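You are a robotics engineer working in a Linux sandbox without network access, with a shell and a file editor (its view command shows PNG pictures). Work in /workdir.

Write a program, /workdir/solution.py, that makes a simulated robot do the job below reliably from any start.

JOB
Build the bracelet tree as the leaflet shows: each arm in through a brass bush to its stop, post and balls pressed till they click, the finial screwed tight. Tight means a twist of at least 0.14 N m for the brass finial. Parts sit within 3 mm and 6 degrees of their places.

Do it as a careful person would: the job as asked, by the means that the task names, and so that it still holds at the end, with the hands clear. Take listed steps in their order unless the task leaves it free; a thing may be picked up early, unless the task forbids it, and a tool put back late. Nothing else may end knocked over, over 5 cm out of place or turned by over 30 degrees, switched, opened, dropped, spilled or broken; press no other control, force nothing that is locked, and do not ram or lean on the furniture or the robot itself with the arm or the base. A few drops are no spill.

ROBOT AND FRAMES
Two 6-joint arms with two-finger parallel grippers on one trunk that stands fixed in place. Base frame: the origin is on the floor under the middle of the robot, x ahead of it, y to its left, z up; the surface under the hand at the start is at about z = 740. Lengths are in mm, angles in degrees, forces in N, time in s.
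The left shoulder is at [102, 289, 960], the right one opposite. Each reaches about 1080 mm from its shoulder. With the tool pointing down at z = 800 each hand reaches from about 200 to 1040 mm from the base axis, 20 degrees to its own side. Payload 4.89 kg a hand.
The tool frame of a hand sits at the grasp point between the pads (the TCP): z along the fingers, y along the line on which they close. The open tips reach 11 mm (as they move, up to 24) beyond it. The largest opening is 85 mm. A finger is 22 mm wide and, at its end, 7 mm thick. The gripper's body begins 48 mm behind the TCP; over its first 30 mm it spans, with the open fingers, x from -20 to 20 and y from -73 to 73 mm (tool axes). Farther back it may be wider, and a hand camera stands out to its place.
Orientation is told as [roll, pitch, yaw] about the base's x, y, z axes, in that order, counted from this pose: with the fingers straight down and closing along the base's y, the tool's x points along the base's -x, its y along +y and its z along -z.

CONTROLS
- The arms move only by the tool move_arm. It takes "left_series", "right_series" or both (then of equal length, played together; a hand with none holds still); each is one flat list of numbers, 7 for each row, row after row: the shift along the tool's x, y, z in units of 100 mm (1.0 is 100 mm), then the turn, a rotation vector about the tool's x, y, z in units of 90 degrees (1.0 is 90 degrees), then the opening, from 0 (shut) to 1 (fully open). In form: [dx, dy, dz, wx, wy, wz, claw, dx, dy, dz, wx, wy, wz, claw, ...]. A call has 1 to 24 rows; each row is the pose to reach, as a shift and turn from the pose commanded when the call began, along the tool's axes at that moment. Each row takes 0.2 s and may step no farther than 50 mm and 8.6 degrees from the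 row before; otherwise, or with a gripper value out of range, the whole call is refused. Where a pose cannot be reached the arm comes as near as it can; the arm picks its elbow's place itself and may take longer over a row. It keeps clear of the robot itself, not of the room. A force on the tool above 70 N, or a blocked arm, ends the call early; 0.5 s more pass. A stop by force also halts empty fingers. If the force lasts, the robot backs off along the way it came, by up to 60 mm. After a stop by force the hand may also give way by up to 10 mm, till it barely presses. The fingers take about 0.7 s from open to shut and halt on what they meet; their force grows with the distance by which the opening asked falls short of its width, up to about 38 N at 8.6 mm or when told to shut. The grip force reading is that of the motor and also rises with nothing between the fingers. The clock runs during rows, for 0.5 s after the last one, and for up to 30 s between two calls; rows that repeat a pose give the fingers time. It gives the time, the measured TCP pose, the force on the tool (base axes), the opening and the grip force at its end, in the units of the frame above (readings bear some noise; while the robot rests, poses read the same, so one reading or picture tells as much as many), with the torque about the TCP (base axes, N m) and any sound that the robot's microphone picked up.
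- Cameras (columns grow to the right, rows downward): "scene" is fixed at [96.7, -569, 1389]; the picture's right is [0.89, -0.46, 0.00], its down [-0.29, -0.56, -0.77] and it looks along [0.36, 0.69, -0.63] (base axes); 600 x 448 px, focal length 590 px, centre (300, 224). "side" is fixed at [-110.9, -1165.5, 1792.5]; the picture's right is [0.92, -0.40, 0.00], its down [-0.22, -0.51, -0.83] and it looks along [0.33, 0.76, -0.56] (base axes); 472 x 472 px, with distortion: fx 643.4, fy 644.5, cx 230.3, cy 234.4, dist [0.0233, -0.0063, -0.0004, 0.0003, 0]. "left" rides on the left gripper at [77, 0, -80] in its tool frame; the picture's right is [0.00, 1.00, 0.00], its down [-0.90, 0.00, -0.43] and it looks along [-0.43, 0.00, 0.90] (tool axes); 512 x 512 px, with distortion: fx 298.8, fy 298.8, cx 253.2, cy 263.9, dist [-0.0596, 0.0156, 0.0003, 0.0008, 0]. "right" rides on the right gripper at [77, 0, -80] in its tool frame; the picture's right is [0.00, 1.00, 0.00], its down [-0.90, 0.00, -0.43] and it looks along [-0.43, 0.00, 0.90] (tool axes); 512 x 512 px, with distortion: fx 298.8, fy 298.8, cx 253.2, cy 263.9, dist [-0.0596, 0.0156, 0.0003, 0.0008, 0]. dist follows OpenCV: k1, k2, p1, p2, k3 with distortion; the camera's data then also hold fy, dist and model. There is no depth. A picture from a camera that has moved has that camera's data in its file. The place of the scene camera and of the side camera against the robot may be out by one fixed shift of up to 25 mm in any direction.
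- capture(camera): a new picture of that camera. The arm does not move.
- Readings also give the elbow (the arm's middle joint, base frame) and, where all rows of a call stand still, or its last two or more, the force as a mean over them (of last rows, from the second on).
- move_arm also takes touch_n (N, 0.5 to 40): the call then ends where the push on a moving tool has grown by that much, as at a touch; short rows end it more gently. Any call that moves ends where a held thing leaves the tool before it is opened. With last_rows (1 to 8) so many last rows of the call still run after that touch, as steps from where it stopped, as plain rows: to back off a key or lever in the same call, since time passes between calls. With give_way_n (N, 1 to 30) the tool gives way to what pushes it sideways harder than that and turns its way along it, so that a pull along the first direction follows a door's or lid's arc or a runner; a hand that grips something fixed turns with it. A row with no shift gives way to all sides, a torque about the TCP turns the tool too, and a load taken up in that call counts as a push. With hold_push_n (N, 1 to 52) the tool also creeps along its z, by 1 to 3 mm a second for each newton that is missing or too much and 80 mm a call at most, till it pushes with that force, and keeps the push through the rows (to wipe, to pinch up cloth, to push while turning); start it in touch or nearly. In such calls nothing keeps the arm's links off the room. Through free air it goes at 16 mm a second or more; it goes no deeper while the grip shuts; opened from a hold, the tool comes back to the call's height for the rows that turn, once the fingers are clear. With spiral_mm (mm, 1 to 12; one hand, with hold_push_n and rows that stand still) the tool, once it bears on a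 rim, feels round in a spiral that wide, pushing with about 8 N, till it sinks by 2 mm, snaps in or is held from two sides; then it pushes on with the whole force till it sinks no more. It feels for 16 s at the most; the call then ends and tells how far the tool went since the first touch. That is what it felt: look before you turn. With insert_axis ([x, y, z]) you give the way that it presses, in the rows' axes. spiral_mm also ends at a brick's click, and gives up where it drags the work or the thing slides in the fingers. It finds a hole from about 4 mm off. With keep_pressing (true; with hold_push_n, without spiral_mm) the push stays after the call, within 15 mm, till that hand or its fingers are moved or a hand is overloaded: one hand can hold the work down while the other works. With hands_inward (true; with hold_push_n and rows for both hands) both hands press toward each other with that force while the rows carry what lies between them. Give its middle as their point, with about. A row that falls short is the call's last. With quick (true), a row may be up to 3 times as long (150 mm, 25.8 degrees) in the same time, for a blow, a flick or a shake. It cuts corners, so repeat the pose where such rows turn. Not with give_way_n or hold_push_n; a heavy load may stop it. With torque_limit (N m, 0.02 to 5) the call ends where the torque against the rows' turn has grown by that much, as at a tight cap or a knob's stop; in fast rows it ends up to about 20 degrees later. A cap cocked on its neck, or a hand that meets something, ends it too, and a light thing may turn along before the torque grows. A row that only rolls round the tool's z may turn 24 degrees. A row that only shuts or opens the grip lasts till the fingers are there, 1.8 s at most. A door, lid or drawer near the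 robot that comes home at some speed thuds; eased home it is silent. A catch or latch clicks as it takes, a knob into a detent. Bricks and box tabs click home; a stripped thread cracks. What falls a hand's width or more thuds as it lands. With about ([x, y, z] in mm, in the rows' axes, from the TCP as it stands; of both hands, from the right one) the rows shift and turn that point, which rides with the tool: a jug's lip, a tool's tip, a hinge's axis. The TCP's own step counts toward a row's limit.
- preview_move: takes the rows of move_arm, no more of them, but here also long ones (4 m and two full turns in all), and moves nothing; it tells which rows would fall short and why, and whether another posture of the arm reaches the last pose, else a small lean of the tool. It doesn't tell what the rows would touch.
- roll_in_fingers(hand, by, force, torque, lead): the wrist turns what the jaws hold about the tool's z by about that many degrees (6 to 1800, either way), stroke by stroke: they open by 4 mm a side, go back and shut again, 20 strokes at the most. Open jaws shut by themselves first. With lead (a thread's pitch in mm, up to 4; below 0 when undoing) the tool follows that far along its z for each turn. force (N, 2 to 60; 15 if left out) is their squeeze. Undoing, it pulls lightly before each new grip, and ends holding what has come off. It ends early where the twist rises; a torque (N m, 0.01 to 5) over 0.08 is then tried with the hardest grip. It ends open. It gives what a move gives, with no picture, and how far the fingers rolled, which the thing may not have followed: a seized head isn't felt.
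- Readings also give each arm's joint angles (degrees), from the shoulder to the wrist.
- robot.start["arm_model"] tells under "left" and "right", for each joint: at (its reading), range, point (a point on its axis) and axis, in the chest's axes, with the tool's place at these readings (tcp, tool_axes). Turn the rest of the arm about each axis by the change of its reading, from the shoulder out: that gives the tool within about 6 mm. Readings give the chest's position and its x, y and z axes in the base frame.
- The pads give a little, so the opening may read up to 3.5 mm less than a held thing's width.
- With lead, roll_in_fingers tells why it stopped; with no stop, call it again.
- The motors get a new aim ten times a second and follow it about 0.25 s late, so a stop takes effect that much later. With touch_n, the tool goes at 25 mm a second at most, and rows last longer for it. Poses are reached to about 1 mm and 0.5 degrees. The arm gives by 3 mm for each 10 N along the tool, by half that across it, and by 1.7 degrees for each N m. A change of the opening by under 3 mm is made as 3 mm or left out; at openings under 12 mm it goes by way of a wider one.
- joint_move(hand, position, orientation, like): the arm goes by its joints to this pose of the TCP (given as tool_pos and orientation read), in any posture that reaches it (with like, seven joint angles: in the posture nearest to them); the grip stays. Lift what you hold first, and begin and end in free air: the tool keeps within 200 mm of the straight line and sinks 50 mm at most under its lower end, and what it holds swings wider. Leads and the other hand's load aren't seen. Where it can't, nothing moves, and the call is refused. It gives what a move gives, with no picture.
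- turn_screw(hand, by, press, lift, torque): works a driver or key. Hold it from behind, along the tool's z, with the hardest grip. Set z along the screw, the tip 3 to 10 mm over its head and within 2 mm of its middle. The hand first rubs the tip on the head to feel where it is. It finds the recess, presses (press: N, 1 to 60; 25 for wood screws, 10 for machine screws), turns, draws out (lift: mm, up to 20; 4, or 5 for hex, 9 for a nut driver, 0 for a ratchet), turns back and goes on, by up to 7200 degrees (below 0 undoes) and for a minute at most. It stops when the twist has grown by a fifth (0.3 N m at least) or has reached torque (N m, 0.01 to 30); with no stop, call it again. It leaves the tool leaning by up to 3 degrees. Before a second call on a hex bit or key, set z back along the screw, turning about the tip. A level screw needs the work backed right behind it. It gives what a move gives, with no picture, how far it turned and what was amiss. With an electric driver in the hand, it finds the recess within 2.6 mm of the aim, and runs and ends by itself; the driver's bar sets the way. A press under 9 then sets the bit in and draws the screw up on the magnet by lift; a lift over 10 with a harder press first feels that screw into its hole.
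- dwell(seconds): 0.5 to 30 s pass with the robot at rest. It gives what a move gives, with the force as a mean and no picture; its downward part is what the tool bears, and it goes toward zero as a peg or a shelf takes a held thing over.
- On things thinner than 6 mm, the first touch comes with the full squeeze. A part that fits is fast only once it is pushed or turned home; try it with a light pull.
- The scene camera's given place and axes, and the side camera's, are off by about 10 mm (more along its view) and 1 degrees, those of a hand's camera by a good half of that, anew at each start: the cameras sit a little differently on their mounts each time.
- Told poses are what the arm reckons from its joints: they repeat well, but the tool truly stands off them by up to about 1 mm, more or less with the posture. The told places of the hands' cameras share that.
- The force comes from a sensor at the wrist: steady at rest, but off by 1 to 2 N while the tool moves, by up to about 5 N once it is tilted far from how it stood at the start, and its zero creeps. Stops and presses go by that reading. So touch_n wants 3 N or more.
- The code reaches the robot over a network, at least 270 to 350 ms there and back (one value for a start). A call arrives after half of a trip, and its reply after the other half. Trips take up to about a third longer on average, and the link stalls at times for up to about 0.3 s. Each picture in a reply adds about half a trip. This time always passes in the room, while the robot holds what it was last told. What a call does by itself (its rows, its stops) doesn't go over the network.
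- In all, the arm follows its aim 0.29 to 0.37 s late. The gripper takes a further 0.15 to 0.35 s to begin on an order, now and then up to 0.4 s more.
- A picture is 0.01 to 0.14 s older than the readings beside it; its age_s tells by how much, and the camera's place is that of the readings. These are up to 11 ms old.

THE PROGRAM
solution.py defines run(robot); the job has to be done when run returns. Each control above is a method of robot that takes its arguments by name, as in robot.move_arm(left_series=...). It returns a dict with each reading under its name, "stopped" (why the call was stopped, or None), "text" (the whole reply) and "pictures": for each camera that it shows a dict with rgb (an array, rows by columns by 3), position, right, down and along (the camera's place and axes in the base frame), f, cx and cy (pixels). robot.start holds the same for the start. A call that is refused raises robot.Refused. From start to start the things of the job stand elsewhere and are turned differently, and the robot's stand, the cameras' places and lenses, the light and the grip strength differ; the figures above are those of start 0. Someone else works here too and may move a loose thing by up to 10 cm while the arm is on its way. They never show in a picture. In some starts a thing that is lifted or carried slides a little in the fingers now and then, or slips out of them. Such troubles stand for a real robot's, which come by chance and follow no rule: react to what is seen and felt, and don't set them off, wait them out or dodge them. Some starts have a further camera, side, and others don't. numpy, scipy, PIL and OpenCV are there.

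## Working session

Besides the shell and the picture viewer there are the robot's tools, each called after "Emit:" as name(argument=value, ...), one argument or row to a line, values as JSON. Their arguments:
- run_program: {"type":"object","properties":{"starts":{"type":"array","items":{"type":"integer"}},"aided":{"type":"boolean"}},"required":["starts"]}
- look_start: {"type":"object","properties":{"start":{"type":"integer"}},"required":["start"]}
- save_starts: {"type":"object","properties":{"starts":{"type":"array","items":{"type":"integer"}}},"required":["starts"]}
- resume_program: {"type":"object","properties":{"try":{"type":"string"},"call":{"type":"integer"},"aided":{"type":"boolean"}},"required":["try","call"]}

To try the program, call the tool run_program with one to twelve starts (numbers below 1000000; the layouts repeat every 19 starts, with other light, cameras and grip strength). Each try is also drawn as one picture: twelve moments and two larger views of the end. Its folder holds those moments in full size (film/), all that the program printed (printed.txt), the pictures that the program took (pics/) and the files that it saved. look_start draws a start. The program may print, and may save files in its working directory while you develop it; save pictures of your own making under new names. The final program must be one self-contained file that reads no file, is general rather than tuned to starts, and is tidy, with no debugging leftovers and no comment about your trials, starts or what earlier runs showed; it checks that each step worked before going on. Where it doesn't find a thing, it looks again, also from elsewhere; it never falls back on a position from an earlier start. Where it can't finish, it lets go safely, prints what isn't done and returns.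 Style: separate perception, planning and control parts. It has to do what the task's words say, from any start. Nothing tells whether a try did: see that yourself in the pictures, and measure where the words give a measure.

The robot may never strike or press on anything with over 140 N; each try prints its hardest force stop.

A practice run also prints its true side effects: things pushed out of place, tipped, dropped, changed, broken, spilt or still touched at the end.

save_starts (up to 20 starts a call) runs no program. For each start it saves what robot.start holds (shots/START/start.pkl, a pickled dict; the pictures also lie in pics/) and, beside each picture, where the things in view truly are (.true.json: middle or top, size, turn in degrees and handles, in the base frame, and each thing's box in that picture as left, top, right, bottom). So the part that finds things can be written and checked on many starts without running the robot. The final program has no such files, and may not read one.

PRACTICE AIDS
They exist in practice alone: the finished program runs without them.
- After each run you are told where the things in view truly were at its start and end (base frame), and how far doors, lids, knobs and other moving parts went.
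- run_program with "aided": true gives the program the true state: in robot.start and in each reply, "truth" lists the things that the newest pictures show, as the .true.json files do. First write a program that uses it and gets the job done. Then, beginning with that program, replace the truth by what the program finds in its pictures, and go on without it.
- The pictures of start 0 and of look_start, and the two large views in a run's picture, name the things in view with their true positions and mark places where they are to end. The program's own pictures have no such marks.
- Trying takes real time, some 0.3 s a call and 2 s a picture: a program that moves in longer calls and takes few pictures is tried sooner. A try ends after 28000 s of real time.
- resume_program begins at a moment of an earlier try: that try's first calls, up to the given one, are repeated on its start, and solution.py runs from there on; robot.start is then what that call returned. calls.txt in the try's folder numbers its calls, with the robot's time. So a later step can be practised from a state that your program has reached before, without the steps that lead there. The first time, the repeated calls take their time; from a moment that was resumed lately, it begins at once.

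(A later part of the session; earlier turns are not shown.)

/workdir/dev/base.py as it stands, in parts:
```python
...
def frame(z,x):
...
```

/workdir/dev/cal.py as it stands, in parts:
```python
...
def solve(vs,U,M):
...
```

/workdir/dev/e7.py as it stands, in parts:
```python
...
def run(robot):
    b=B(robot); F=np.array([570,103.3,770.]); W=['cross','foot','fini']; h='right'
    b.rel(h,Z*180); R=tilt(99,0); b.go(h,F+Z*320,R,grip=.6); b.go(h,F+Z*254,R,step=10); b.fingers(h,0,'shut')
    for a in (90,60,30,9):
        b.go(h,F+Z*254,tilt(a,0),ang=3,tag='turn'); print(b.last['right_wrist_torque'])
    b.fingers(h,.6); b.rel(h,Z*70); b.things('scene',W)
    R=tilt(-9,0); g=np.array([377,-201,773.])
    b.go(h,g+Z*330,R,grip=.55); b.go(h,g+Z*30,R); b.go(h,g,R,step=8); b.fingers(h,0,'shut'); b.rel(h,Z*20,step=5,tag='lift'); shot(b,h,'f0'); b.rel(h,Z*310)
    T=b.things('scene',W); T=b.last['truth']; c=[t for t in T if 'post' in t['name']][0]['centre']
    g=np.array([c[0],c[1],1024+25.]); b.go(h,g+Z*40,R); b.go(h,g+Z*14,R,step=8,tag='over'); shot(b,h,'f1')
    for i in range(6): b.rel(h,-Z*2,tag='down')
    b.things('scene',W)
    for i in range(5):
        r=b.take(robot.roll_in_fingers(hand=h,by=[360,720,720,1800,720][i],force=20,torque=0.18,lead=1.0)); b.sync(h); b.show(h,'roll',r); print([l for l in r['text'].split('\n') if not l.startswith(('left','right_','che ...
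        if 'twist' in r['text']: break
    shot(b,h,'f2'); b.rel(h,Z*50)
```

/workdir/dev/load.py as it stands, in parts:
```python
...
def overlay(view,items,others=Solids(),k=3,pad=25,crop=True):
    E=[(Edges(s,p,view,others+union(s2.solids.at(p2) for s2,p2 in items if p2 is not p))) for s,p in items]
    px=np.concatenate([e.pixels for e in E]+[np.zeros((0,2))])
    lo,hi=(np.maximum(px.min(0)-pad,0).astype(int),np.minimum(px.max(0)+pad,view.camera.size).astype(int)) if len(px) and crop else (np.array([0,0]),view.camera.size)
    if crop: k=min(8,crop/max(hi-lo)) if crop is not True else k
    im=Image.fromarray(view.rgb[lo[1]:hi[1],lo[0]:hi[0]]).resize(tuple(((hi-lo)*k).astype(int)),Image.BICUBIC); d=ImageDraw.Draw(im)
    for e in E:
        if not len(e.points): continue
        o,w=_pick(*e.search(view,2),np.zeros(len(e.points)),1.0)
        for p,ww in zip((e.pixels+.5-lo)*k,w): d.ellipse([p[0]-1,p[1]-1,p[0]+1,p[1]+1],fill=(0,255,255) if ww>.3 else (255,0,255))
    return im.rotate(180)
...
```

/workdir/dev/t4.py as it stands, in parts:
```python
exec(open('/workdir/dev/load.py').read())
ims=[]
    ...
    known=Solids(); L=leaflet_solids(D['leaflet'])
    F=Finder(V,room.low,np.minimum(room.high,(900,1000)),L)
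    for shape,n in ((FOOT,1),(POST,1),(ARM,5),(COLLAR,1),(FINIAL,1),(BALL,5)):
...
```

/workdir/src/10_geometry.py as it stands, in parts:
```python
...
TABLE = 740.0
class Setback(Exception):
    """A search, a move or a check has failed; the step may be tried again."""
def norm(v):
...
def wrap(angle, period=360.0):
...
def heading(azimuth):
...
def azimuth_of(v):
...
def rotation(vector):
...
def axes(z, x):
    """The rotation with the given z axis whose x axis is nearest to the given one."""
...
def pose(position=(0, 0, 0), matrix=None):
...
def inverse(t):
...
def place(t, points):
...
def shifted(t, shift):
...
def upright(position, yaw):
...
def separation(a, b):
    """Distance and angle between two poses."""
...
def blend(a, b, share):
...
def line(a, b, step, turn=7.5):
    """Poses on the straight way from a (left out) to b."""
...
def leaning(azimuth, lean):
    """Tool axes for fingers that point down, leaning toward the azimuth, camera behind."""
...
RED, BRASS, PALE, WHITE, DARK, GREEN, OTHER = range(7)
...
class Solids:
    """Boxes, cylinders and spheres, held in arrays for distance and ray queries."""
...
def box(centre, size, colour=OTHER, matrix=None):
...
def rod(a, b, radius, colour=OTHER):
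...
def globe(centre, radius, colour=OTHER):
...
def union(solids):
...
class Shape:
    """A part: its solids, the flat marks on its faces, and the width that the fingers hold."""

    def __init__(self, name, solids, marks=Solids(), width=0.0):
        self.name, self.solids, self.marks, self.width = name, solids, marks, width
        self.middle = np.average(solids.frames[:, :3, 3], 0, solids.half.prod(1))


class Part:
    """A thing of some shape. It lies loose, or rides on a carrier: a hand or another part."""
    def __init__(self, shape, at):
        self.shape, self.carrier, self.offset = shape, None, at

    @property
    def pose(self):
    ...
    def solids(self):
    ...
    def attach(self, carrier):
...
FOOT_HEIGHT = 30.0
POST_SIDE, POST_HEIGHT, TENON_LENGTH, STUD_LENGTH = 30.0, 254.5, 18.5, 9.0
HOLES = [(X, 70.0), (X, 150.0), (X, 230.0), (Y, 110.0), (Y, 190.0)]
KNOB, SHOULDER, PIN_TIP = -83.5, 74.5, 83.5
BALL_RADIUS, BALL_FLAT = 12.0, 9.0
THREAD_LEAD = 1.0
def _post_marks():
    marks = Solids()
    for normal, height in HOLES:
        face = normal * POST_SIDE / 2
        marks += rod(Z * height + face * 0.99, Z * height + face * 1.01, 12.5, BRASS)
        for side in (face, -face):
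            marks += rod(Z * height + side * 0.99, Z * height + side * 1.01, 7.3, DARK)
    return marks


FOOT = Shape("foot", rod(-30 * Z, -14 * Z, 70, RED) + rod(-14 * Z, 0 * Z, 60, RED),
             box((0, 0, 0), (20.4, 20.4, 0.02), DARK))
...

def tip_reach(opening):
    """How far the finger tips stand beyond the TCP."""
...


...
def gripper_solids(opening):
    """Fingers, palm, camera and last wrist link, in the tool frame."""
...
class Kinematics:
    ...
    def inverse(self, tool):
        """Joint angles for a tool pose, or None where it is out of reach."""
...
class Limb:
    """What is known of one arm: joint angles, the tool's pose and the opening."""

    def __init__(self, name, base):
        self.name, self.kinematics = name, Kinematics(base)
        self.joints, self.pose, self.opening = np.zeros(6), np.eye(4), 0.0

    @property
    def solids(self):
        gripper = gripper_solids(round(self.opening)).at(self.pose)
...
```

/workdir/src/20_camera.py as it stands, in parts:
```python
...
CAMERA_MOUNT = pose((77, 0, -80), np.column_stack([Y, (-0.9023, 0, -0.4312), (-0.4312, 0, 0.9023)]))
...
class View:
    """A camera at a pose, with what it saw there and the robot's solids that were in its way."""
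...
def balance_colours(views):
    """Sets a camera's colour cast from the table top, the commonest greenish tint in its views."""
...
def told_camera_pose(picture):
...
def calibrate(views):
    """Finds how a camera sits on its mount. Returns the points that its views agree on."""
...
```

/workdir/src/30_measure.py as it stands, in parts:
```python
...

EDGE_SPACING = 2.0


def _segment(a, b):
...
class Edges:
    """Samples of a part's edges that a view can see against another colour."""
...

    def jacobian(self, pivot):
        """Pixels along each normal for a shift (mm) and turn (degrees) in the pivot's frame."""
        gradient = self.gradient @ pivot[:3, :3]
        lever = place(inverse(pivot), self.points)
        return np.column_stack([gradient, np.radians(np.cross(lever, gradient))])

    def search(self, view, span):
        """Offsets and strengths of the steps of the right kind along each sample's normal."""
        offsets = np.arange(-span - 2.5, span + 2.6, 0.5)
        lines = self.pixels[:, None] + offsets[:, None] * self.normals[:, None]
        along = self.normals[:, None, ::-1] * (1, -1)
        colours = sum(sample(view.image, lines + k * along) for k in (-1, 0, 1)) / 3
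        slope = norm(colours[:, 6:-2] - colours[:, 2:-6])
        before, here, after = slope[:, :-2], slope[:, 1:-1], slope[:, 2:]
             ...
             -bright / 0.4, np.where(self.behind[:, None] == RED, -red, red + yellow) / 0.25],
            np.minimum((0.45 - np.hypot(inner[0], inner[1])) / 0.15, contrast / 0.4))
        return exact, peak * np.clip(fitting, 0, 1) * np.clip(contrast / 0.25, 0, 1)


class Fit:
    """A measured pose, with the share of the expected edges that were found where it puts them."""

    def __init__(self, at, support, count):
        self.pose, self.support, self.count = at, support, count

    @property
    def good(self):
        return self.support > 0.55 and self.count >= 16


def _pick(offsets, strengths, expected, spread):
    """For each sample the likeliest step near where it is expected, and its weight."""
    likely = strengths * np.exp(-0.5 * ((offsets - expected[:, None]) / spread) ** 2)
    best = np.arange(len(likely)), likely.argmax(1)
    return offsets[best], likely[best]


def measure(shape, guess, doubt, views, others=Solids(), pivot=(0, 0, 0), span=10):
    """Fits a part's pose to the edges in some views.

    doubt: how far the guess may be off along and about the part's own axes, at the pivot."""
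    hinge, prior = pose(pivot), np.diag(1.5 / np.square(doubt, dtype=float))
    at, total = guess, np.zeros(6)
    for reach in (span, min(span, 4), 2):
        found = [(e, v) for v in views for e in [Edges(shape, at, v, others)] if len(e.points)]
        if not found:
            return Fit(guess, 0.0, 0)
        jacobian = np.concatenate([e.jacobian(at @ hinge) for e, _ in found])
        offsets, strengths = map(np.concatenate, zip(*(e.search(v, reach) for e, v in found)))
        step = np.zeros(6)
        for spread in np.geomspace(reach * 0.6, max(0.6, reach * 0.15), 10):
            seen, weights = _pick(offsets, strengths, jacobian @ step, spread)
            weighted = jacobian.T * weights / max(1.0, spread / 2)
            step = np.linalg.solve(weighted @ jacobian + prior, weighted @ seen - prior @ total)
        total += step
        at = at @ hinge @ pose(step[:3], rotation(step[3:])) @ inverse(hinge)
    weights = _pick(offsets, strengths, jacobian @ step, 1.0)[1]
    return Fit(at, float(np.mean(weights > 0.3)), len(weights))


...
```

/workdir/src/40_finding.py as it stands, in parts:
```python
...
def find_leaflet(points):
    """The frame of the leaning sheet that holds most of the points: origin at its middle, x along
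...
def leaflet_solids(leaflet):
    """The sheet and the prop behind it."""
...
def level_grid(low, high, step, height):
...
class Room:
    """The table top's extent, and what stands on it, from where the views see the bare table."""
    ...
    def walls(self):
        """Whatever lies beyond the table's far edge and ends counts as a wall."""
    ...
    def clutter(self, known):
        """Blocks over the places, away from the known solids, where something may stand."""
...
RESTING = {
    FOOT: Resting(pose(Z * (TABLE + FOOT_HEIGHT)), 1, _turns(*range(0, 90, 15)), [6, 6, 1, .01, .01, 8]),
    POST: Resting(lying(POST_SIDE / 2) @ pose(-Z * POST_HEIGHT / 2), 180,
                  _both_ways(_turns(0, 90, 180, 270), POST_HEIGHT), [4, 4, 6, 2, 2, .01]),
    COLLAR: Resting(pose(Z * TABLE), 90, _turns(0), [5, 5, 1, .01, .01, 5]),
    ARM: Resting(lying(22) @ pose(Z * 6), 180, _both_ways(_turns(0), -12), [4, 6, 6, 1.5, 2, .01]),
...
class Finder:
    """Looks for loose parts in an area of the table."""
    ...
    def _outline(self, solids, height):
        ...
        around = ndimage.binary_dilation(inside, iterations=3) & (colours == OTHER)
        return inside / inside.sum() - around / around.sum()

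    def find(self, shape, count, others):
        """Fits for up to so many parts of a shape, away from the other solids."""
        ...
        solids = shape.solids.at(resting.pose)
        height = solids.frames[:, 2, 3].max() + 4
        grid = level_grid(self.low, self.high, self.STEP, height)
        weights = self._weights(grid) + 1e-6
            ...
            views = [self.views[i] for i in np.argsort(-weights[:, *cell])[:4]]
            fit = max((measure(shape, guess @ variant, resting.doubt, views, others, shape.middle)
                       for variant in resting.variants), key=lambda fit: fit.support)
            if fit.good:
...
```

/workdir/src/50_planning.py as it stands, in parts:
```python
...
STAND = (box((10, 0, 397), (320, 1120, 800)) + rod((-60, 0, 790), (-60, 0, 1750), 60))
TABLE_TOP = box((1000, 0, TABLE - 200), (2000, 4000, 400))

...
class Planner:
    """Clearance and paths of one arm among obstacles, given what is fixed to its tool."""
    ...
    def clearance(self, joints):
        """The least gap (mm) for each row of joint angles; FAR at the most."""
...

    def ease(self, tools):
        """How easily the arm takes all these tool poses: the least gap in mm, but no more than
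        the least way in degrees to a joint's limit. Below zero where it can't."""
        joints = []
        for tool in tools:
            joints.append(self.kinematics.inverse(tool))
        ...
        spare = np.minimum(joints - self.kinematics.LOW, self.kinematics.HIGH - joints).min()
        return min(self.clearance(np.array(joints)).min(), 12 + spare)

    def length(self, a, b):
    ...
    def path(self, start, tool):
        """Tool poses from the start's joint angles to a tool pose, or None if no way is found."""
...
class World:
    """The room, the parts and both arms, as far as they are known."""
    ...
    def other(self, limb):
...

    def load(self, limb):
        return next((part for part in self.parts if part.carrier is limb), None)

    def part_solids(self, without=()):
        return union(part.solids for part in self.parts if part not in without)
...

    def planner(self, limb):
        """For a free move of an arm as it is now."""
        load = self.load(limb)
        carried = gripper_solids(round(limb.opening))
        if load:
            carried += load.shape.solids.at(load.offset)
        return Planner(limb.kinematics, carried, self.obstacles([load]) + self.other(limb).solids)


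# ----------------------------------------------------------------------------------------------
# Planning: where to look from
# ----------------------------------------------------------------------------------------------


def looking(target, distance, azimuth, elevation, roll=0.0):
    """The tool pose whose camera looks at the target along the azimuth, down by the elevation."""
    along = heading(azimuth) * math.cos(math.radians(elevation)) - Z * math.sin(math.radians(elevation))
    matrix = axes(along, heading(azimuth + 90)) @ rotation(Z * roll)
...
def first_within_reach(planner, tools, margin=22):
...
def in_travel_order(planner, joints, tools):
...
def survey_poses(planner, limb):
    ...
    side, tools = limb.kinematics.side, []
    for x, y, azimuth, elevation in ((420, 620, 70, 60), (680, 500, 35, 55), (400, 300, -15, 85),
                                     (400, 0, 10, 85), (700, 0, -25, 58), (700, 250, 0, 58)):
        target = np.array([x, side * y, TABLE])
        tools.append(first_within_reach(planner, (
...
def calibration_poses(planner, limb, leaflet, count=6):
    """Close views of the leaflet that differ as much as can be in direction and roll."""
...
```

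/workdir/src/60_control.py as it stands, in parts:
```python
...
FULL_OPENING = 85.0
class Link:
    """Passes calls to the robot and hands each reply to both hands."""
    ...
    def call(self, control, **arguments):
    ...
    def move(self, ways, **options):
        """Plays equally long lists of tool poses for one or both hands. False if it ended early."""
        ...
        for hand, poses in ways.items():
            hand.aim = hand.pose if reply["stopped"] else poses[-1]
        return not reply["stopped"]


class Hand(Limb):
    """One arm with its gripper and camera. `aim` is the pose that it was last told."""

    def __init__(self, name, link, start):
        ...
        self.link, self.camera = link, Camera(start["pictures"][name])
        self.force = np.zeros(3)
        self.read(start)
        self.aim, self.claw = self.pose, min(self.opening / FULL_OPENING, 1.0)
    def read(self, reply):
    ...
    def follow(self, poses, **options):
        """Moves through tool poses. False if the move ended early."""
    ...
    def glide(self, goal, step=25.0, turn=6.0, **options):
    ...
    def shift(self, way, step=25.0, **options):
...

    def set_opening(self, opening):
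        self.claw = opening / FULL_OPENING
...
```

View /workdir/v/a.png

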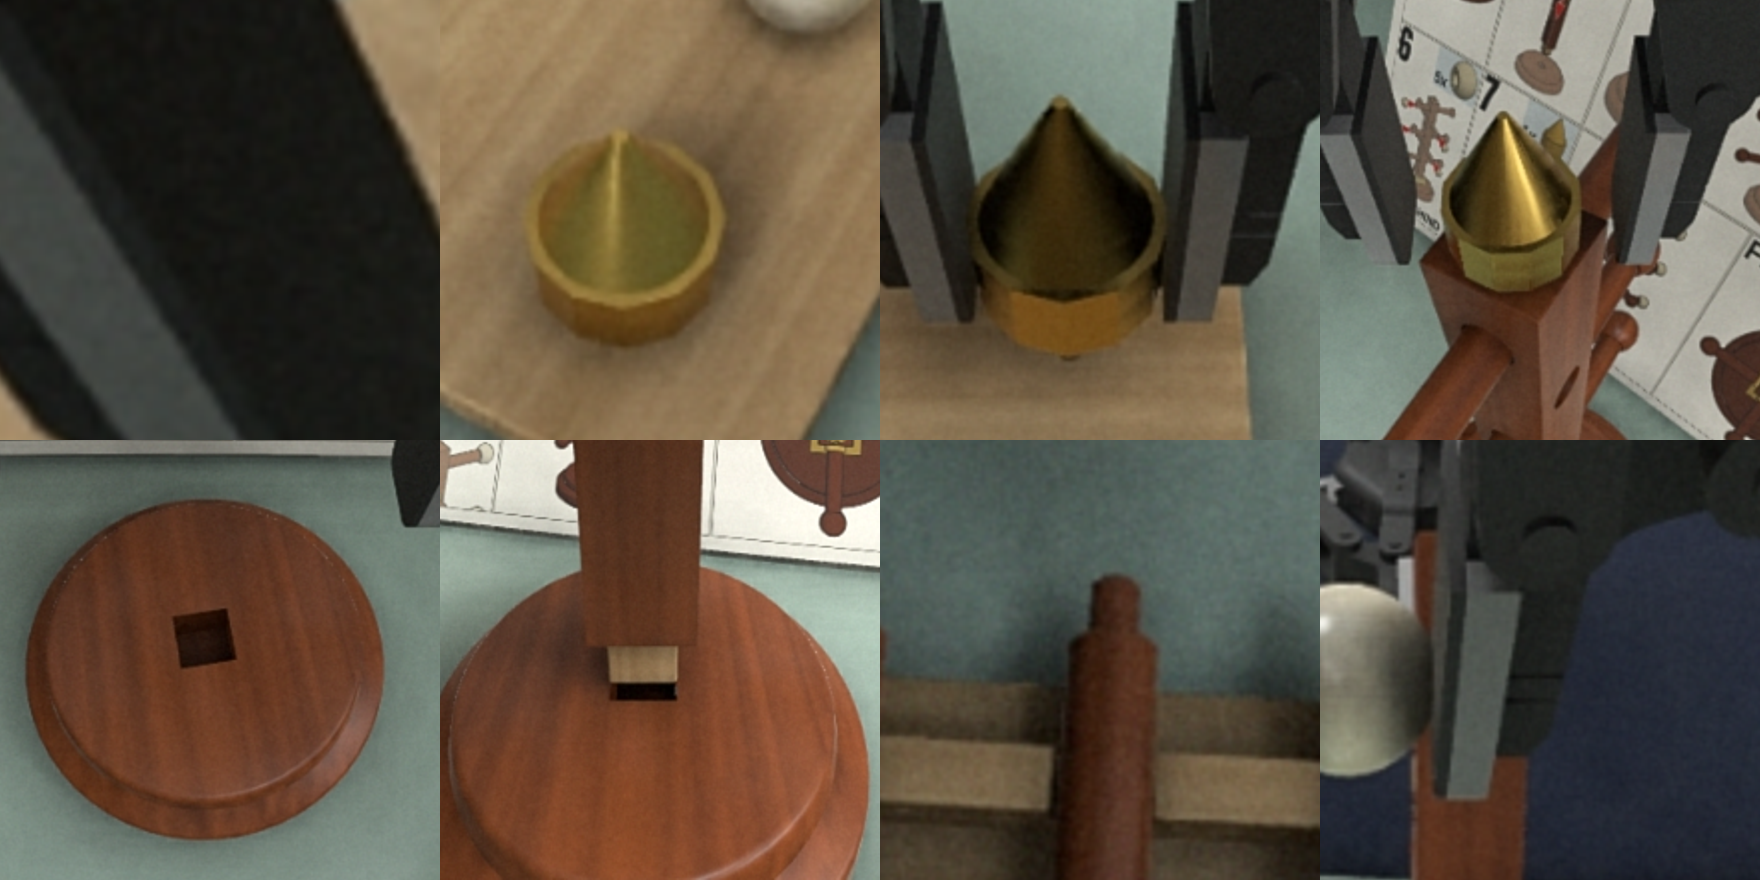

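```bash
cd /workdir; python3 - <<'E'
s=open('src/10_geometry.py').read()
a=s.index('FOOT = Shape('); b=s.index('def tip_reach')
s=s[:a]+'''FOOT = Shape("foot", rod(-30 * Z, -16 * Z, 70, RED) + rod(-16 * Z, -0.5 * Z, 60.5, RED),
             box((0, 0, 0), (20.4, 20.4, 0.02), DARK))
POST = Shape("post", box(Z * POST_HEIGHT / 2, (POST_SIDE, POST_SIDE, POST_HEIGHT), RED)
             + box(-Z * TENON_LENGTH / 2, (19.5, 19.5, TENON_LENGTH), PALE)
             + rod(Z * POST_HEIGHT, Z * (POST_HEIGHT + STUD_LENGTH), 2.8, BRASS),
             _post_marks(), width=POST_SIDE, period=90)
COLLAR = Shape("collar", union(box((19.3, 0, 8), (7, 45.6, 16), BRASS).at(upright((0, 0, 0), a))
                               for a in (0, 90, 180, 270)), width=46, period=90)
ARM = Shape("arm", globe(KNOB * Z, KNOB_RADIUS, RED) + rod(KNOB * Z, (SHOULDER - 1) * Z, 6.85, RED)
            + rod((SHOULDER - 1) * Z, (PIN_TIP - 0.7) * Z, 3.9, RED)
            + rod(-21 * Z, -15 * Z, 9.5, BRASS), width=14)
BALL = Shape("ball", globe((0, 0, 0), BALL_RADIUS, WHITE), width=24)
FINIAL = Shape("finial", rod(0 * Z, 12 * Z, 13.8, BRASS)
               + union(globe(z * Z, 0.455 * (35.5 - z), BRASS) for z in (12, 17, 21.5, 25.5, 29, 32)),
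               width=28)


'''+s[b:]
s=s.replace('''    """A part: its solids, the flat marks on its faces, and the width that the fingers hold."""

    def __init__(self, name, solids, marks=Solids(), width=0.0):
        self.name, self.solids, self.marks, self.width = name, solids, marks, width
''','''    """A kind of part: its solids, the flat marks on its faces, the width that the fingers hold,
    and the turn about its z after which it fits its seat again (None for a round one)."""

    def __init__(self, name, solids, marks=Solids(), width=0.0, period=None):
        self.name, self.solids, self.marks = name, solids, marks
        self.width, self.period = width, period
''')
s=s.replace("KNOB, SHOULDER, PIN_TIP = -83.5, 74.5, 83.5","KNOB, KNOB_RADIUS, SHOULDER, PIN_TIP = -83.5, 11.5, 74.5, 83.5")
s=s.replace("face * 1.01, 7.3, DARK)","face * 1.01, 7.2, DARK)").replace("side * 1.01, 7.3, DARK)","side * 1.01, 7.2, DARK)")
s=s.replace('''        self.joints, self.pose, self.opening = np.zeros(6), np.eye(4), 0.0
''','''        self.joints, self.pose, self.opening, self.load = np.zeros(6), np.eye(4), 0.0, None

    @property
    def position(self):
        return self.pose[:3, 3]
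''').replace('''joint angles, the tool's pose and the opening."""''','''joint angles, the tool's pose, the opening and the held part."""''')
open('src/10_geometry.py','w').write(s)

s=open('src/30_measure.py').read()
s=s.replace('''EDGE_SPACING = 2.0
''','''EDGE_SPACING = 2.0
COLOUR_STEP = np.array([[1.3, -1.3, 0], [0, 1.3, -1.3], [0.25, 0.25, 0.25]]).T
''')
s=s.replace("slope = norm(colours[:, 6:-2] - colours[:, 2:-6])","slope = norm((colours[:, 6:-2] - colours[:, 2:-6]) @ COLOUR_STEP)")
s=s.replace("np.minimum((0.45 - np.hypot(inner[0], inner[1])) / 0.15, contrast / 0.4))","(0.4 - np.hypot(inner[0], inner[1])) / 0.12)").replace("np.clip(contrast / 0.25, 0, 1)","np.clip(contrast / 0.2, 0, 1)")
a=s.index('    def jacobian(self, pivot)'); b=s.index('    def search(self')
s=s[:a]+'''    def jacobian(self, pivot):
        """Pixels along each normal for a shift (mm) and turn (degrees) in the pivot's frame."""
        gradient = self.gradient @ pivot[:3, :3]
        lever = place(inverse(pivot), self.points)
        return np.column_stack([gradient, np.radians(np.cross(lever, gradient))])

    def nearness(self, pivot, focus):
        return 1 / (1 + (norm(self.points - pivot[:3, 3]) / focus) ** 2)

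'''+s[b:]
a=s.index('class Fit:')
s=s[:a]+'''class Fit:
    """A measured pose, with the share of the expected edges that were found where it puts them."""

    def __init__(self, at, support, count):
        self.pose, self.support, self.count = at, support, count

    @property
    def good(self):
        return self.support > 0.55 and self.count >= 14


def _pick(offsets, strengths, expected, spread):
    """For each sample the likeliest step near where it is expected, and its weight."""
    likely = strengths * np.exp(-0.5 * ((offsets - expected[:, None]) / spread) ** 2)
    best = np.arange(len(likely)), likely.argmax(1)
    return offsets[best], likely[best]


class Subject:
    """Something to measure: a shape near a pose, among other solids.

    doubt: how far the pose may be off along and about the shape's own axes, at the pivot.
    focus: the distance from the pivot within which edges count most."""

    def __init__(self, shape, at, doubt, others, pivot=None, focus=1000.0):
        self.shape, self.pose, self.others, self.focus = shape, at, others, focus
        self.hinge = pose(shape.middle if pivot is None else pivot)
        self.prior = np.diag(1.5 / np.square(np.maximum(doubt, 0.01)))

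    def measure(self, views, span=10):
        """Fits the pose to the edges in some views, searching so many pixels around."""
        at, total = self.pose, np.zeros(6)
        for reach, focus in ((span, 1000), (min(span, 4), 2 * self.focus), (2, self.focus)):
            pivot = at @ self.hinge
            found = [(e, v) for v in views for e in [Edges(self.shape, at, v, self.others)]
                     if len(e.points)]
            if not found:
                return Fit(self.pose, 0.0, 0)
            jacobian = np.concatenate([e.jacobian(pivot) for e, _ in found])
            nearness = np.concatenate([e.nearness(pivot, focus) for e, _ in found])
            offsets, strengths = map(np.concatenate, zip(*(e.search(v, reach) for e, v in found)))
            step = np.zeros(6)
            for spread in np.geomspace(reach * 0.6, max(0.6, reach * 0.15), 10):
                seen, weights = _pick(offsets, strengths, jacobian @ step, spread)
                weighted = jacobian.T * weights * nearness / max(1.0, spread / 2)
                step = np.linalg.solve(weighted @ jacobian + self.prior,
                                       weighted @ seen - self.prior @ total)
            total += step
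            at = pivot @ pose(step[:3], rotation(step[3:])) @ inverse(self.hinge)
        weights = _pick(offsets, strengths, jacobian @ step, 1.2)[1]
        return Fit(at, float(np.mean(weights > 0.3)), len(weights))

    def best_fit(self, views):
        """A near search, and a wide one if that isn't well supported."""
        fit = self.measure(views)
        return fit if fit.support > 0.8 else max(fit, self.measure(views, 26), key=lambda f: f.support)

    def align(self, view, at):
        """Shifts a view a little so that the shape at that pose appears exactly where it should."""
        exact = Subject(self.shape, at, [1, 1, 1, 0, 0, 0], self.others, self.hinge[:3, 3], self.focus)
        fit = exact.measure([view], 3)
        if fit.good:
            view.nudge = view.nudge @ pose((at[:3, 3] - fit.pose[:3, 3]) @ view.pose[:3, :3])

    def information(self, view):
        """What a view would tell of the pose: the inverse of its covariance at the pivot."""
        edges, pivot = Edges(self.shape, self.pose, view, self.others), self.pose @ self.hinge
        jacobian, nearness = edges.jacobian(pivot), edges.nearness(pivot, self.focus)
        return (jacobian.T * nearness) @ jacobian / (1 + nearness.sum() / 40)
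'''
open('src/30_measure.py','w').write(s)

s=open('src/40_finding.py').read()
s=s.replace('''            fit = max((measure(shape, guess @ variant, resting.doubt, views, others, shape.middle)
                       for variant''','''            fit = max((Subject(shape, guess @ variant, resting.doubt, others).measure(views)
                       for variant''').replace('.01','0')
s=s.replace("return inside / inside.sum() - around / around.sum()","return inside / inside.sum() - 1.5 * around / around.sum()")
s=s.replace('''        height = solids.frames[:, 2, 3].max() + 4
''','''        height = place(resting.pose, shape.middle)[2] + (10 if shape is FOOT else 4)
''')
open('src/40_finding.py','w').write(s)

s=open('src/50_planning.py').read()
s=s.replace('''    def load(self, limb):
        return next((part for part in self.parts if part.carrier is limb), None)

''','''    def loose(self, shape):
        return [part for part in self.parts if part.shape is shape and part.carrier is None]

''')
a=s.index('    def planner(self, limb):'); b=s.index('# ----',a)
s=s[:a]+'''    def planner(self, limb):
        """For a free move of an arm as it is now."""
        carried = gripper_solids(round(limb.opening))
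        if limb.load:
            carried += limb.load.shape.solids.at(limb.load.offset)
        obstacles = self.obstacles([limb.load]) + self.other(limb).solids
        return Planner(limb.kinematics, carried, obstacles)

    def close_planner(self, limb, opening, without):
        """For a gripper's work at some parts, with the other arm out of the way."""
        return Planner(limb.kinematics, gripper_solids(opening), self.obstacles(without, low=True))

    def subject(self, part, doubt, pivot=None, focus=1000.0):
        return Subject(part.shape, part.pose, doubt, self.part_solids([part]), pivot, focus)


'''+s[b:]
a=s.index('    for x, y, azimuth, elevation in ((420'); b=s.index('        target = np.array([x, side')
s=s[:a]+'''    for x, y, azimuth, elevation in ((430, 620, 80, 54), (640, 660, 55, 47), (700, 440, 22, 55),
                                     (420, 280, -15, 85), (400, 0, 10, 85), (700, 0, -25, 58),
                                     (700, 220, 0, 58)):
'''+s[b:]
s+='''

def overhead_poses(planner, centre):
    """Views that cover the table around a point."""
    tools = [first_within_reach(planner, (
        looking(np.array([*centre[:2], TABLE]), distance, azimuth + swing, elevation)
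        for distance in (400, 470, 540) for elevation in elevations for swing in (0, 25, -25)))
        for azimuth, elevations in ((0, (85, 75, 65)), (55, (65, 55, 45)), (-55, (65, 55, 45)))]
    return [tool for tool in tools if tool is not None]


def poses_around(planner, target, distances=(185, 250)):
    tools = [first_within_reach(planner, (looking(target, distance, azimuth, elevation, roll)
                                          for roll in (0, 45, -45, 90, -90)))
             for distance in distances for azimuth in range(-160, 161, 20)
             for elevation in (14, 34, 56)]
    return [tool for tool in tools if tool is not None]


def poses_beside(planner, tool):
    """A tool pose shifted aside, up and back, but not turned."""
    side, back = tool[:3, 1], np.cross(Z, tool[:3, 1])
    tools = [shifted(tool, aside * side + up * Z + behind * back)
             for aside in (-90, -65, -45, 45, 65, 90) for up in (0, 25, 50) for behind in (0, 25)]
    return [tool for tool in tools if planner.ease([tool]) > 12]


def telling_pair(hand, other, tools, subjects, known, random):
    """The two tool poses whose views, with the known ones, tell most about the subjects."""
    gripper, rest = gripper_solids(round(hand.opening)), other.solids
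    views = [View(hand.camera, tool @ CAMERA_MOUNT, gripper.at(tool) + rest) for tool in tools]
    first, second = np.triu_indices(len(tools), 1)
    cost = np.zeros(len(first))
    for subject in subjects:
        gains = np.array([subject.information(view) for view in views])
        gains *= random.uniform(0.6, 1, (len(tools), 1, 1))
        base = subject.prior + sum(0.5 * subject.information(view) for view in known)
        spread = np.linalg.inv(base + gains[first] + gains[second])
        cost += np.einsum("nii,i->n", spread, [1, 1, 1, 0.3, 0.3, 0.1])
    return [tools[first[cost.argmin()]], tools[second[cost.argmin()]]]


# ----------------------------------------------------------------------------------------------
# Planning: grasps, seats and the tree's bearing
# ----------------------------------------------------------------------------------------------

OPENING = {POST: 58, COLLAR: 66, ARM: 29, BALL: 42, FINIAL: 47}
HOVER = 75.0
ARM_GRIP, ARM_DEPTH = -33.7, 55.0
BALL_IN_TOOL = np.array([-5.7, 0, 18.7])
FINIAL_GRIP = 25.5


def backed(tool, distance):
    return tool @ pose(-distance * Z)


def grasps(part):
    """Tool poses that grasp a loose part so that it can go to its seat."""
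    at, shape = part.pose, part.shape
    along = azimuth_of(at[:3, 2])
    if shape is POST:
        x, y, _ = place(at, 103 * Z)
        return [pose((x, y, TABLE + height), leaning(along, -lean))
                for lean, height in ((45, 27), (35, 28), (25, 28.5), (15, 28))]
    if shape is COLLAR:
        return [pose(part.position + 25.5 * Z - 7 * heading(azimuth), leaning(azimuth, 45))
                for azimuth in azimuth_of(at[:3, 0]) + np.arange(0, 360, 90)]
    if shape is ARM:
        x, y, z = place(at, ARM_GRIP * Z)
        return [pose((x, y, max(z + 14, TABLE + 26)), leaning(along, 0))]
    if shape is BALL:
        return [pose(part.position, leaning(azimuth, -45)) @ pose(-BALL_IN_TOOL)
                for azimuth in range(-180, 180, 15)]
    return [pose(part.position + FINIAL_GRIP * Z, leaning(azimuth, 0))
            for azimuth in range(-90, 91, 15)]


def nearest_seat(seat, part):
    """The seat, turned about its z to where the part fits with the least turn."""
    turn = azimuth_of(seat[:3, :3].T @ part.pose[:3, 0])
    period = part.shape.period
    return seat @ upright((0, 0, 0), turn - wrap(turn, period) if period else turn)


def seat_ease(planner, hold, seat, rise):
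    """How easily a part, held so, comes down onto a seat from that high and is left there."""
    tools = [shifted(seat, Z * height) @ inverse(hold) for height in (rise, rise / 2, 0)]
    return planner.ease(tools + [backed(tools[-1], 70)])


def choose_grasp(world, limbs, part, seats=(), rise=0.0, target=None):
    """The arm and the grasp that take a part most easily, and then bring it to one of the seats."""
    options = []
    for limb in limbs:
        picker = world.close_planner(limb, OPENING[part.shape], [part])
        placer = world.close_planner(limb, OPENING[part.shape], [part, target])
        for index, tool in enumerate(grasps(part)):
            ease = picker.ease([shifted(tool, Z * height) for height in (HOVER, 30)], [tool])
            ease = min(ease, max((seat_ease(placer, inverse(tool) @ part.pose, seat, rise)
                                  for seat in seats), default=ease))
            if ease > 2:
                effort = picker.length(HOME_JOINTS, limb.kinematics.inverse(tool))
                options.append((min(ease, 25) - effort / 150, limb, index))
    if not options:
        raise Setback(f"the {part.shape.name} can't be grasped where it lies")
    return max(options, key=lambda option: option[0])[1:]


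def hole_seat(hole):
    """An arm's pose at its stop, in the post's frame."""
    normal, height = hole
    return pose(Z * height, axes(-normal, Z))


def inserting(seat, depth):
    """The tool pose that holds an arm with its pin that deep in the post."""
    point = place(seat, Z * (ARM_GRIP - PIN_TIP - POST_SIDE / 2 + depth))
    return pose(point + 14 * Z, leaning(azimuth_of(seat[:3, 2]), 0))


def pushing(knob, way):
    """The tool pose whose shut fingers touch a knob from behind."""
    return pose(knob, leaning(azimuth_of(way), 28)) @ pose((11 + KNOB_RADIUS, 0, -15))


def clamping(knob, way):
    return pose(knob, leaning(azimuth_of(way), 50)) @ pose(-12 * Z)


def pressing(seat):
    """The tool pose that holds a ball at its place on an arm."""
    return (pose(place(seat, Z * PIN_TIP), leaning(azimuth_of(-seat[:3, 2]), 45))
            @ pose(-BALL_IN_TOOL))


def choose_bearing(world, tree, holes, knob_hand, ball_hand=None):
    """The turn of the tree after which the hands work best at these holes; 0 if none is needed."""
    post, side = tree[0], knob_hand.kinematics.side
    planners = [world.close_planner(limb, 42, tree) for limb in (knob_hand, ball_hand) if limb]

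    def ease(turn):
        tools = [[], []]
        for hole in holes:
            seat = post.pose @ upright((0, 0, 0), turn) @ hole_seat(hole)
            knob, way = place(seat, KNOB * Z), seat[:3, 2]
            tools[0] += [pushing(knob - out * way, way) for out in (0, 60)]
            if ball_hand:
                tools[0] += [backed(clamping(knob, way), back) for back in (0, 65)]
                tools[1] += [shifted(pressing(seat), out * way + up * Z)
                             for out, up in ((0, 0), (50, 0), (50, 30))]
            else:
                tools[0] += [inserting(seat, depth) for depth in (-50, ARM_DEPTH)]
        return min(planner.ease(poses) for planner, poses in zip(planners, tools))

    facing = azimuth_of(post.pose[:3, :3] @ holes[0][0])
    if 55 < side * facing < 115 and ease(0) > 20:
        return 0.0
    options = [(min(ease(wrap(side * azimuth - facing)), 30) - abs(azimuth - 85) / 8, azimuth)
               for azimuth in range(25, 156, 6)]
    turn = wrap(side * max(options)[1] - facing)
    if ease(turn) < 5:
        raise Setback("the hands can't reach the tree from any side")
    return turn


def choose_turning_grasp(world, tree, turn):
    """The arm and the side of the post's top from which the tree is turned most easily."""
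    options = []
    for limb in world.limbs:
        planner = world.close_planner(limb, 52, tree)
        for side, lean in itertools.product((0, 180), (0, 12)):
            tools = [turning(tree[0].pose @ upright((0, 0, 0), angle), side, lean)
                     for angle in np.linspace(0, turn, 5)]
            ease = planner.ease(tools + [shifted(tool, Z * HOVER) for tool in tools[::4]])
            rolls = [limb.kinematics.inverse(tool)[5] for tool in tools] if ease > 5 else [0, 360]
            if np.abs(np.diff(rolls)).max() < 90:
                options.append((min(ease, 30) - lean - np.abs(rolls).max() / 20, limb, side, lean))
    if not options:
        raise Setback("no hand can turn the tree")
    return max(options, key=lambda option: option[0])[1:]


def turning(post, side, lean):
    return pose(place(post, Z * (POST_HEIGHT + 2)), leaning(azimuth_of(post[:3, 0]) + side, lean))
'''
s=s.replace('''TABLE_TOP = box(''','''HOME_JOINTS = np.array([0, 0, 110, 110, 90, 0])
TABLE_TOP = box(''')
s=s.replace('''    def ease(self, tools):
        """How easily the arm takes all these tool poses: the least gap in mm, but no more than
        the least way in degrees to a joint's limit. Below zero where it can't."""
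        joints = []
        for tool in tools:''','''    def ease(self, tools, tight=()):
        """How easily the arm takes all these tool poses: the least gap in mm, or less near a
        joint's limit. Below zero where it can't. Tight poses are meant to be near the table."""
        joints = []
        for tool in [*tools, *tight]:''').replace('''        return min(self.clearance(np.array(joints)).min(), 12 + spare)''','''        gaps = self.clearance(np.array(joints))
        gaps[len(tools):] *= 8
        return min(gaps.min(), 12 + spare)''')
open('src/50_planning.py','w').write(s)

s=open('src/60_control.py').read()
s=s.replace('''            hand.aim = hand.pose if reply["stopped"] else poses[-1]
''','''            hand.aim = hand.pose if reply["stopped"] else poses[-1]
        for hand in self.hands:
            hand.check_load()
''')
s=s.replace('''`aim` is the pose that it was last told."""''','''

    aim: the pose that it was last told. way_out: poses that lead out of a tight place."""''').replace('camera. \n','camera.\n')
s=s.replace('''        self.force = np.zeros(3)
''','''        self.force, self.way_out = np.zeros(3), []
''')
a=s.index('    def set_opening(')
s=s[:a]+'''    def rest(self):
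        """Stands still for a moment. Returns the mean force."""
        self.follow([self.aim] * 3)
        return self.force

    def settle(self, goal):
        """Goes to a near pose in free air and corrects by the readings till it is there."""
        self.glide(goal, 10)
        for _ in range(5):
            distance, angle = separation(self.pose, goal)
            if distance < 0.3 and angle < 0.25:
                return
            if distance > 5:
                break
            self.follow([self.aim @ blend(np.eye(4), inverse(self.pose) @ goal, 0.8)] * 2)
        if separation(self.pose, goal)[0] > 1.2:
            raise Setback(f"the {self.name} hand doesn't come to its pose")

    def feed(self, way, distance, step, limit):
        """Advances in short steps, kept on its line by the readings, till the push has grown by
        the limit or something clicks. Returns the growth of the push."""
        unloaded, start, clicks, push = self.rest(), self.position, self.link.clicks, 0.0
        count = math.ceil(distance / step)
        for _ in range(count):
            drift = self.position - start
            drift = (drift - way * (drift @ way)) * (norm(self.force - unloaded) < 1.5)
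            self.follow([shifted(self.aim, way * distance / count - 0.6 * drift)] * 3)
            push = (unloaded - self.force) @ way
            if push > limit or self.link.clicks > clicks:
                break
        return push

    def ease_off(self):
        """Stops pressing on what it touches."""
        self.glide(self.pose, 4)

    def set_opening(self, opening):
        if abs(opening - self.claw * FULL_OPENING) > 2:
            self.claw = opening / FULL_OPENING
            self.follow([self.aim] * 3)

    def clamp(self, width):
        self.set_opening(0)
        if abs(self.opening - width) > 3.5:
            self.rest()
        if abs(self.opening - width) > 3.5:
            raise Setback(f"the {self.name} hand shut on {self.opening:.0f} mm instead of {width:.0f}")

    def hold(self, part):
        self.clamp(part.shape.width)
        part.attach(self)
        self.load = part

    def let_go(self, carrier=None):
        part, self.load = self.load, None
        part.attach(carrier)
        self.set_opening(OPENING[part.shape])

    def check_load(self):
        if self.load and self.opening < self.load.shape.width - 6:
            part, self.load = self.load, None
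            part.attach(None)
            part.pose = shifted(part.pose, Z * (TABLE - part.position[2]))
            part.astray = True
            raise Setback(f"the {part.shape.name} slipped out of the {self.name} hand")

    def withdraw(self):
        while self.way_out:
            self.glide(self.way_out.pop(0), 15)

    def look(self):
        picture = self.link.call("capture", camera=self.name)["pictures"][self.name]
        robot = union(hand.solids for hand in self.link.hands)
        return View(self.camera, told_camera_pose(picture), robot, picture["rgb"])


class Motion:
    """Planned moves through free air."""

    def __init__(self, world):
        self.world = world

    def travel(self, hand, goal):
        hand.withdraw()
        for _ in range(3):
            poses = self.world.planner(hand).path(hand.joints, goal)
            if poses is None and not self.is_parked(self.world.other(hand)):
                self.park(self.world.other(hand))
                continue
            if poses is None:
                raise Setback(f"no free way for the {hand.name} hand")
            hand.follow(line(hand.aim, poses[0], 40)[:-1] + poses)
            distance, angle = separation(hand.pose, goal)
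            if distance < 3 and angle < 1.5:
                return
            hand.aim = hand.pose
        raise Setback(f"the {hand.name} hand fell short")

    def _parking_pose(self, hand):
        side, world = hand.kinematics.side, self.world
        planner = Planner(hand.kinematics, gripper_solids(85), world.obstacles([hand.load]))
        return first_within_reach(planner, (pose((x, side * y, 1170), leaning(0, 0)) for x, y in (
            (330, 560), (330, 480), (340, 400), (360, 330), (380, 260))))

    def is_parked(self, hand):
        return separation(hand.pose, self._parking_pose(hand))[0] < 10

    def park(self, hand):
        if not self.is_parked(hand):
            hand.withdraw()
            poses = self.world.planner(hand).path(hand.joints, self._parking_pose(hand))
            if poses is None:
                raise Setback(f"no free way for the {hand.name} hand to stand aside")
            hand.follow(line(hand.aim, poses[0], 40)[:-1] + poses)


def press_together(holder, presser, way, limit):
    """One hand pushes along the way while the other keeps its place against it, till something
    clicks or the push has grown by the limit. True at a click."""
    link, start, unloaded = holder.link, holder.position, presser.rest()
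    clicks, push = link.clicks, 0.0
    for _ in range(24):
        lag = (holder.position - start) @ way + (1.1 if push > 2 else 0)
        link.move({holder: [shifted(holder.aim, -lag * way)] * 3,
                   presser: [shifted(presser.aim, 1.1 * way)] * 3})
        push = (unloaded - presser.force) @ way
        if link.clicks > clicks or push > limit:
            break
    link.move({hand: line(hand.aim, hand.pose, 1e3) * 3 for hand in (holder, presser)})
    return link.clicks > clicks
'''
open('src/60_control.py','w').write(s)
s=open('src/10_geometry.py').read()
s=s.replace('''        self.shape, self.carrier, self.offset = shape, None, at
''','''        self.shape, self.carrier, self.offset, self.astray = shape, None, at, False
''')
open('src/10_geometry.py','w').write(s)
E
cat > src/65_sight.py <<'E'


# ----------------------------------------------------------------------------------------------
# Looking: moves that serve perception
# ----------------------------------------------------------------------------------------------

KIT = {FOOT: 1, POST: 1, ARM: 5, COLLAR: 1, FINIAL: 1, BALL: 5}
UNSEEN_WALLS = (box((1010, 0, 1000), (400, 3000, 2000)) + box((0, 755, 1000), (3000, 400, 2000))
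                + box((0, -755, 1000), (3000, 400, 2000)))
STANDING = [4, 4, 0.7, 0.3, 0.3, 3]


def stood_up(at, pivot):
    """A pose on the foot's top, set upright about its pivot."""
    level = upright(Z * (TABLE + FOOT_HEIGHT), azimuth_of(at[:3, 0]))
    return shifted(level, (place(at, pivot) - place(level, pivot)) * (1, 1, 0))


class Sight:
    """Keeps what the world knows up to date, by taking the hands' cameras where they see it."""

    def __init__(self, world, motion):
        self.world, self.motion = world, motion
        self.room, self.leaflet, self.random = None, Solids(), np.random.default_rng(0)

    def look_from(self, hand, tools):
        views = []
        for tool in tools:
            self.motion.travel(hand, tool)
            views.append(hand.look())
        return views

    def sweep(self, choose_poses):
        """Each hand in turn looks from some poses. Returns the views of each."""
        views = []
        for hand in self.world.limbs:
            self.motion.park(self.world.other(hand))
            views.append(self.look_from(hand, choose_poses(self.world.planner(hand), hand)))
        return views

    def survey(self):
        """Calibrates the cameras, and finds the walls, the leaflet, the parts and the rest."""
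        world = self.world
        world.parts, world.room, world.litter_height = [], UNSEEN_WALLS, 285
        for hand in world.limbs:
            hand.shift(Z * max(1120 - hand.position[2], 0))
            hand.shift(X * min(560 - hand.position[0], 0))
        far = self.sweep(survey_poses)
        for views in far:
            balance_colours(views)
        points = np.concatenate([calibrate(views) for views in far])
        self.room = Room(sum(far, []))
        foot = Finder(self.room.views, self.room.low, self.room.high, Solids()).find(FOOT, 1, Solids())
        if not foot:
            raise Setback("the foot isn't seen")
        centre = foot[0].pose[:3, 3]
        leaflet = find_leaflet(points[norm(points - centre) < 560])
        if leaflet is None:
            raise Setback("the leaflet isn't seen")
        world.room, world.litter_height = self.room.walls() + leaflet_solids(leaflet), 230
        near = self.sweep(lambda planner, hand: calibration_poses(planner, hand, leaflet))
        points = np.concatenate([calibrate(a + b) for a, b in zip(far, near)])
        self.leaflet = leaflet_solids(find_leaflet(points[norm(points - leaflet[:3, 3]) < 320]))
        self.room = Room(sum(far + near, []))
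        finder = self._finder(self.room.views, centre, 680)
        for shape, count in KIT.items():
            fits = finder.find(shape, count, world.part_solids())
            world.parts += [Part(shape, fit.pose) for fit in fits]
        self.furnish()
        for shape, count in KIT.items():
            if len(world.loose(shape)) < count:
                self.search(shape, count, [part.position for part in world.parts])
                self.furnish()

    def furnish(self):
        known = self.world.part_solids() + self.leaflet
        self.world.room = self.room.walls() + self.leaflet + self.room.clutter(known)
        self.world.litter_height = 35

    def _finder(self, views, centre, reach):
        mounted = union(part.solids for part in self.world.parts if part.carrier is not None)
        return Finder(views, np.maximum(self.room.low - 20, centre[:2] - reach),
                      np.minimum(self.room.high, centre[:2] + reach), self.leaflet + mounted)

    def search(self, shape, count, centres):
        """Looks around one place after another till it knows where so many loose parts lie."""
        world, visited, found = self.world, [], []
        others = world.part_solids(world.loose(shape))
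        for centre in centres:
            if any(norm((centre - other)[:2]) < 150 for other in visited):
                continue
            visited.append(centre)
            hand = min(world.limbs, key=lambda limb: norm(limb.kinematics.base - centre)
                       + 300 * bool(limb.load))
            self.motion.park(world.other(hand))
            hand.withdraw()
            if not hand.load:
                hand.set_opening(FULL_OPENING)
            views = self.look_from(hand, overhead_poses(world.planner(hand), centre))
            if views:
                taken = others + union(shape.solids.at(at) for at in found)
                found += [fit.pose for fit in self._finder(views, centre, 260).find(
                    shape, count - len(found), taken)]
            if len(found) == count:
                break
        else:
            raise Setback(f"{count - len(found)} of the {shape.name}s not found")
        world.parts += [Part(shape, None) for _ in range(count - len(world.loose(shape)))]
        for part, at in zip(world.loose(shape), found):
            part.pose, part.astray = at, False

    def find_again(self, part):
        """Finds a loose part that isn't where it was, and the loose ones like it."""
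        alike = self.world.loose(part.shape)
        places = level_grid(self.room.low + 130, self.room.high, 260, TABLE).reshape(-1, 3)
        places = sorted(places, key=lambda point: norm(point - part.position))[:8]
        self.search(part.shape, len(alike), [part.position, *(p.position for p in alike), *places])

    def glance(self, hand, part):
        """Measures a resting part from where the hand is. False if it isn't seen there."""
        fit = self.world.subject(part, RESTING[part.shape].doubt).best_fit([hand.look()])
        if fit.good:
            part.pose = fit.pose
        return fit.good

    def watch(self, hand, subjects, known=(), tools=None):
        """Takes the two views of the subjects that tell most."""
        hand.withdraw()
        if not hand.load:
            hand.set_opening(FULL_OPENING)
        planner = self.world.planner(hand)
        if tools is None:
            target = np.mean([(s.pose @ s.hinge)[:3, 3] for s in subjects], 0)
            tools = poses_around(planner, target)
            if len(tools) < 12:
                tools += poses_around(planner, target, (320, 400))
        if len(tools) < 2:
            raise Setback(f"the {hand.name} hand has no place to look from")
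        pair = telling_pair(hand, self.world.other(hand), tools, subjects, known, self.random)
        return self.look_from(hand, in_travel_order(planner, hand.joints, pair))

    def locate(self, part, views, pivot, focus=30.0):
        """Measures the foot or the standing post, and lines the views up on it. Returns the
        correction that takes what these views show into the world."""
        subject = self.world.subject(part, STANDING, pivot, focus)
        fit = subject.best_fit(views)
        if not fit.good:
            part.astray = True
            raise Setback(f"the {part.shape.name} isn't seen where it stood")
        for view in views:
            subject.align(view, fit.pose)
        part.pose = stood_up(fit.pose, pivot)
        return part.pose @ inverse(fit.pose)

    def relate(self, hand, target, target_pivot, pivot):
        """Measures the held part and its target in the same pictures, with both cameras."""
        world, part, watcher = self.world, hand.load, self.world.other(hand)
        doubt = [4, 4, 4, 3, 3, 3 if part.shape.period else 0]
        views = [hand.look()]
        views += self.watch(watcher, [world.subject(target, STANDING, target_pivot, 30),
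                                      world.subject(part, doubt, pivot, 30)], views)
        self.motion.park(watcher)
        correction = self.locate(target, views, target_pivot)
        subject = world.subject(part, doubt, pivot, 30)
        subject.others = subject.others.at(inverse(correction))
        fit = subject.best_fit(views)
        if not fit.good:
            raise Setback(f"the {part.shape.name} isn't seen in the {hand.name} hand")
        part.pose = correction @ fit.pose

    def measure_arm(self, arm, views, end):
        """Measures an arm in the post, most closely at that place along it."""
        subject = self.world.subject(arm, [2.5, 2.5, 6, 2, 2, 0], Z * end, 60)
        fit = subject.best_fit(views)
        if not fit.good:
            raise Setback("an arm isn't seen in its bush")
        return fit.pose
E
cat > src/70_job.py <<'E'


# ----------------------------------------------------------------------------------------------
# The job
# ----------------------------------------------------------------------------------------------

TRIES = 5
TIGHT = 0.2
ORIGIN = np.zeros(3)


class Assembly:
    """The steps of the leaflet. Each can be begun again after a setback."""

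    def __init__(self, robot):
        self.link = Link(robot)
        self.hands = self.link.hands
        self.world = World(self.hands)
        self.motion = Motion(self.world)
        self.sight = Sight(self.world, self.motion)
        self.foot = self.post = self.arm_hand = self.ball_hand = None
        self.arms, self.balls = {}, {}

    def steps(self):
        """Pairs of what a step achieves and the call that does it, in the leaflet's order."""
        steps = [("parts found", self.find_parts), ("post pressed into the foot", self.fit_post),
                 ("collar on the post", self.fit_collar)]
        for index in range(5):
            steps.append((f"arm {index + 1} in its bush", functools.partial(self.fit_arm, index)))
        for index in (3, 4, 0, 1, 2):
            steps.append((f"ball on arm {index + 1}", functools.partial(self.fit_ball, index)))
        return steps + [("finial screwed tight", self.fit_finial),
                        ("arms checked at their stops", self.check_arms)]

    def attempt(self, step):
        for remaining in reversed(range(TRIES)):
            try:
                self.recover()
                return step()
            except Setback as setback:
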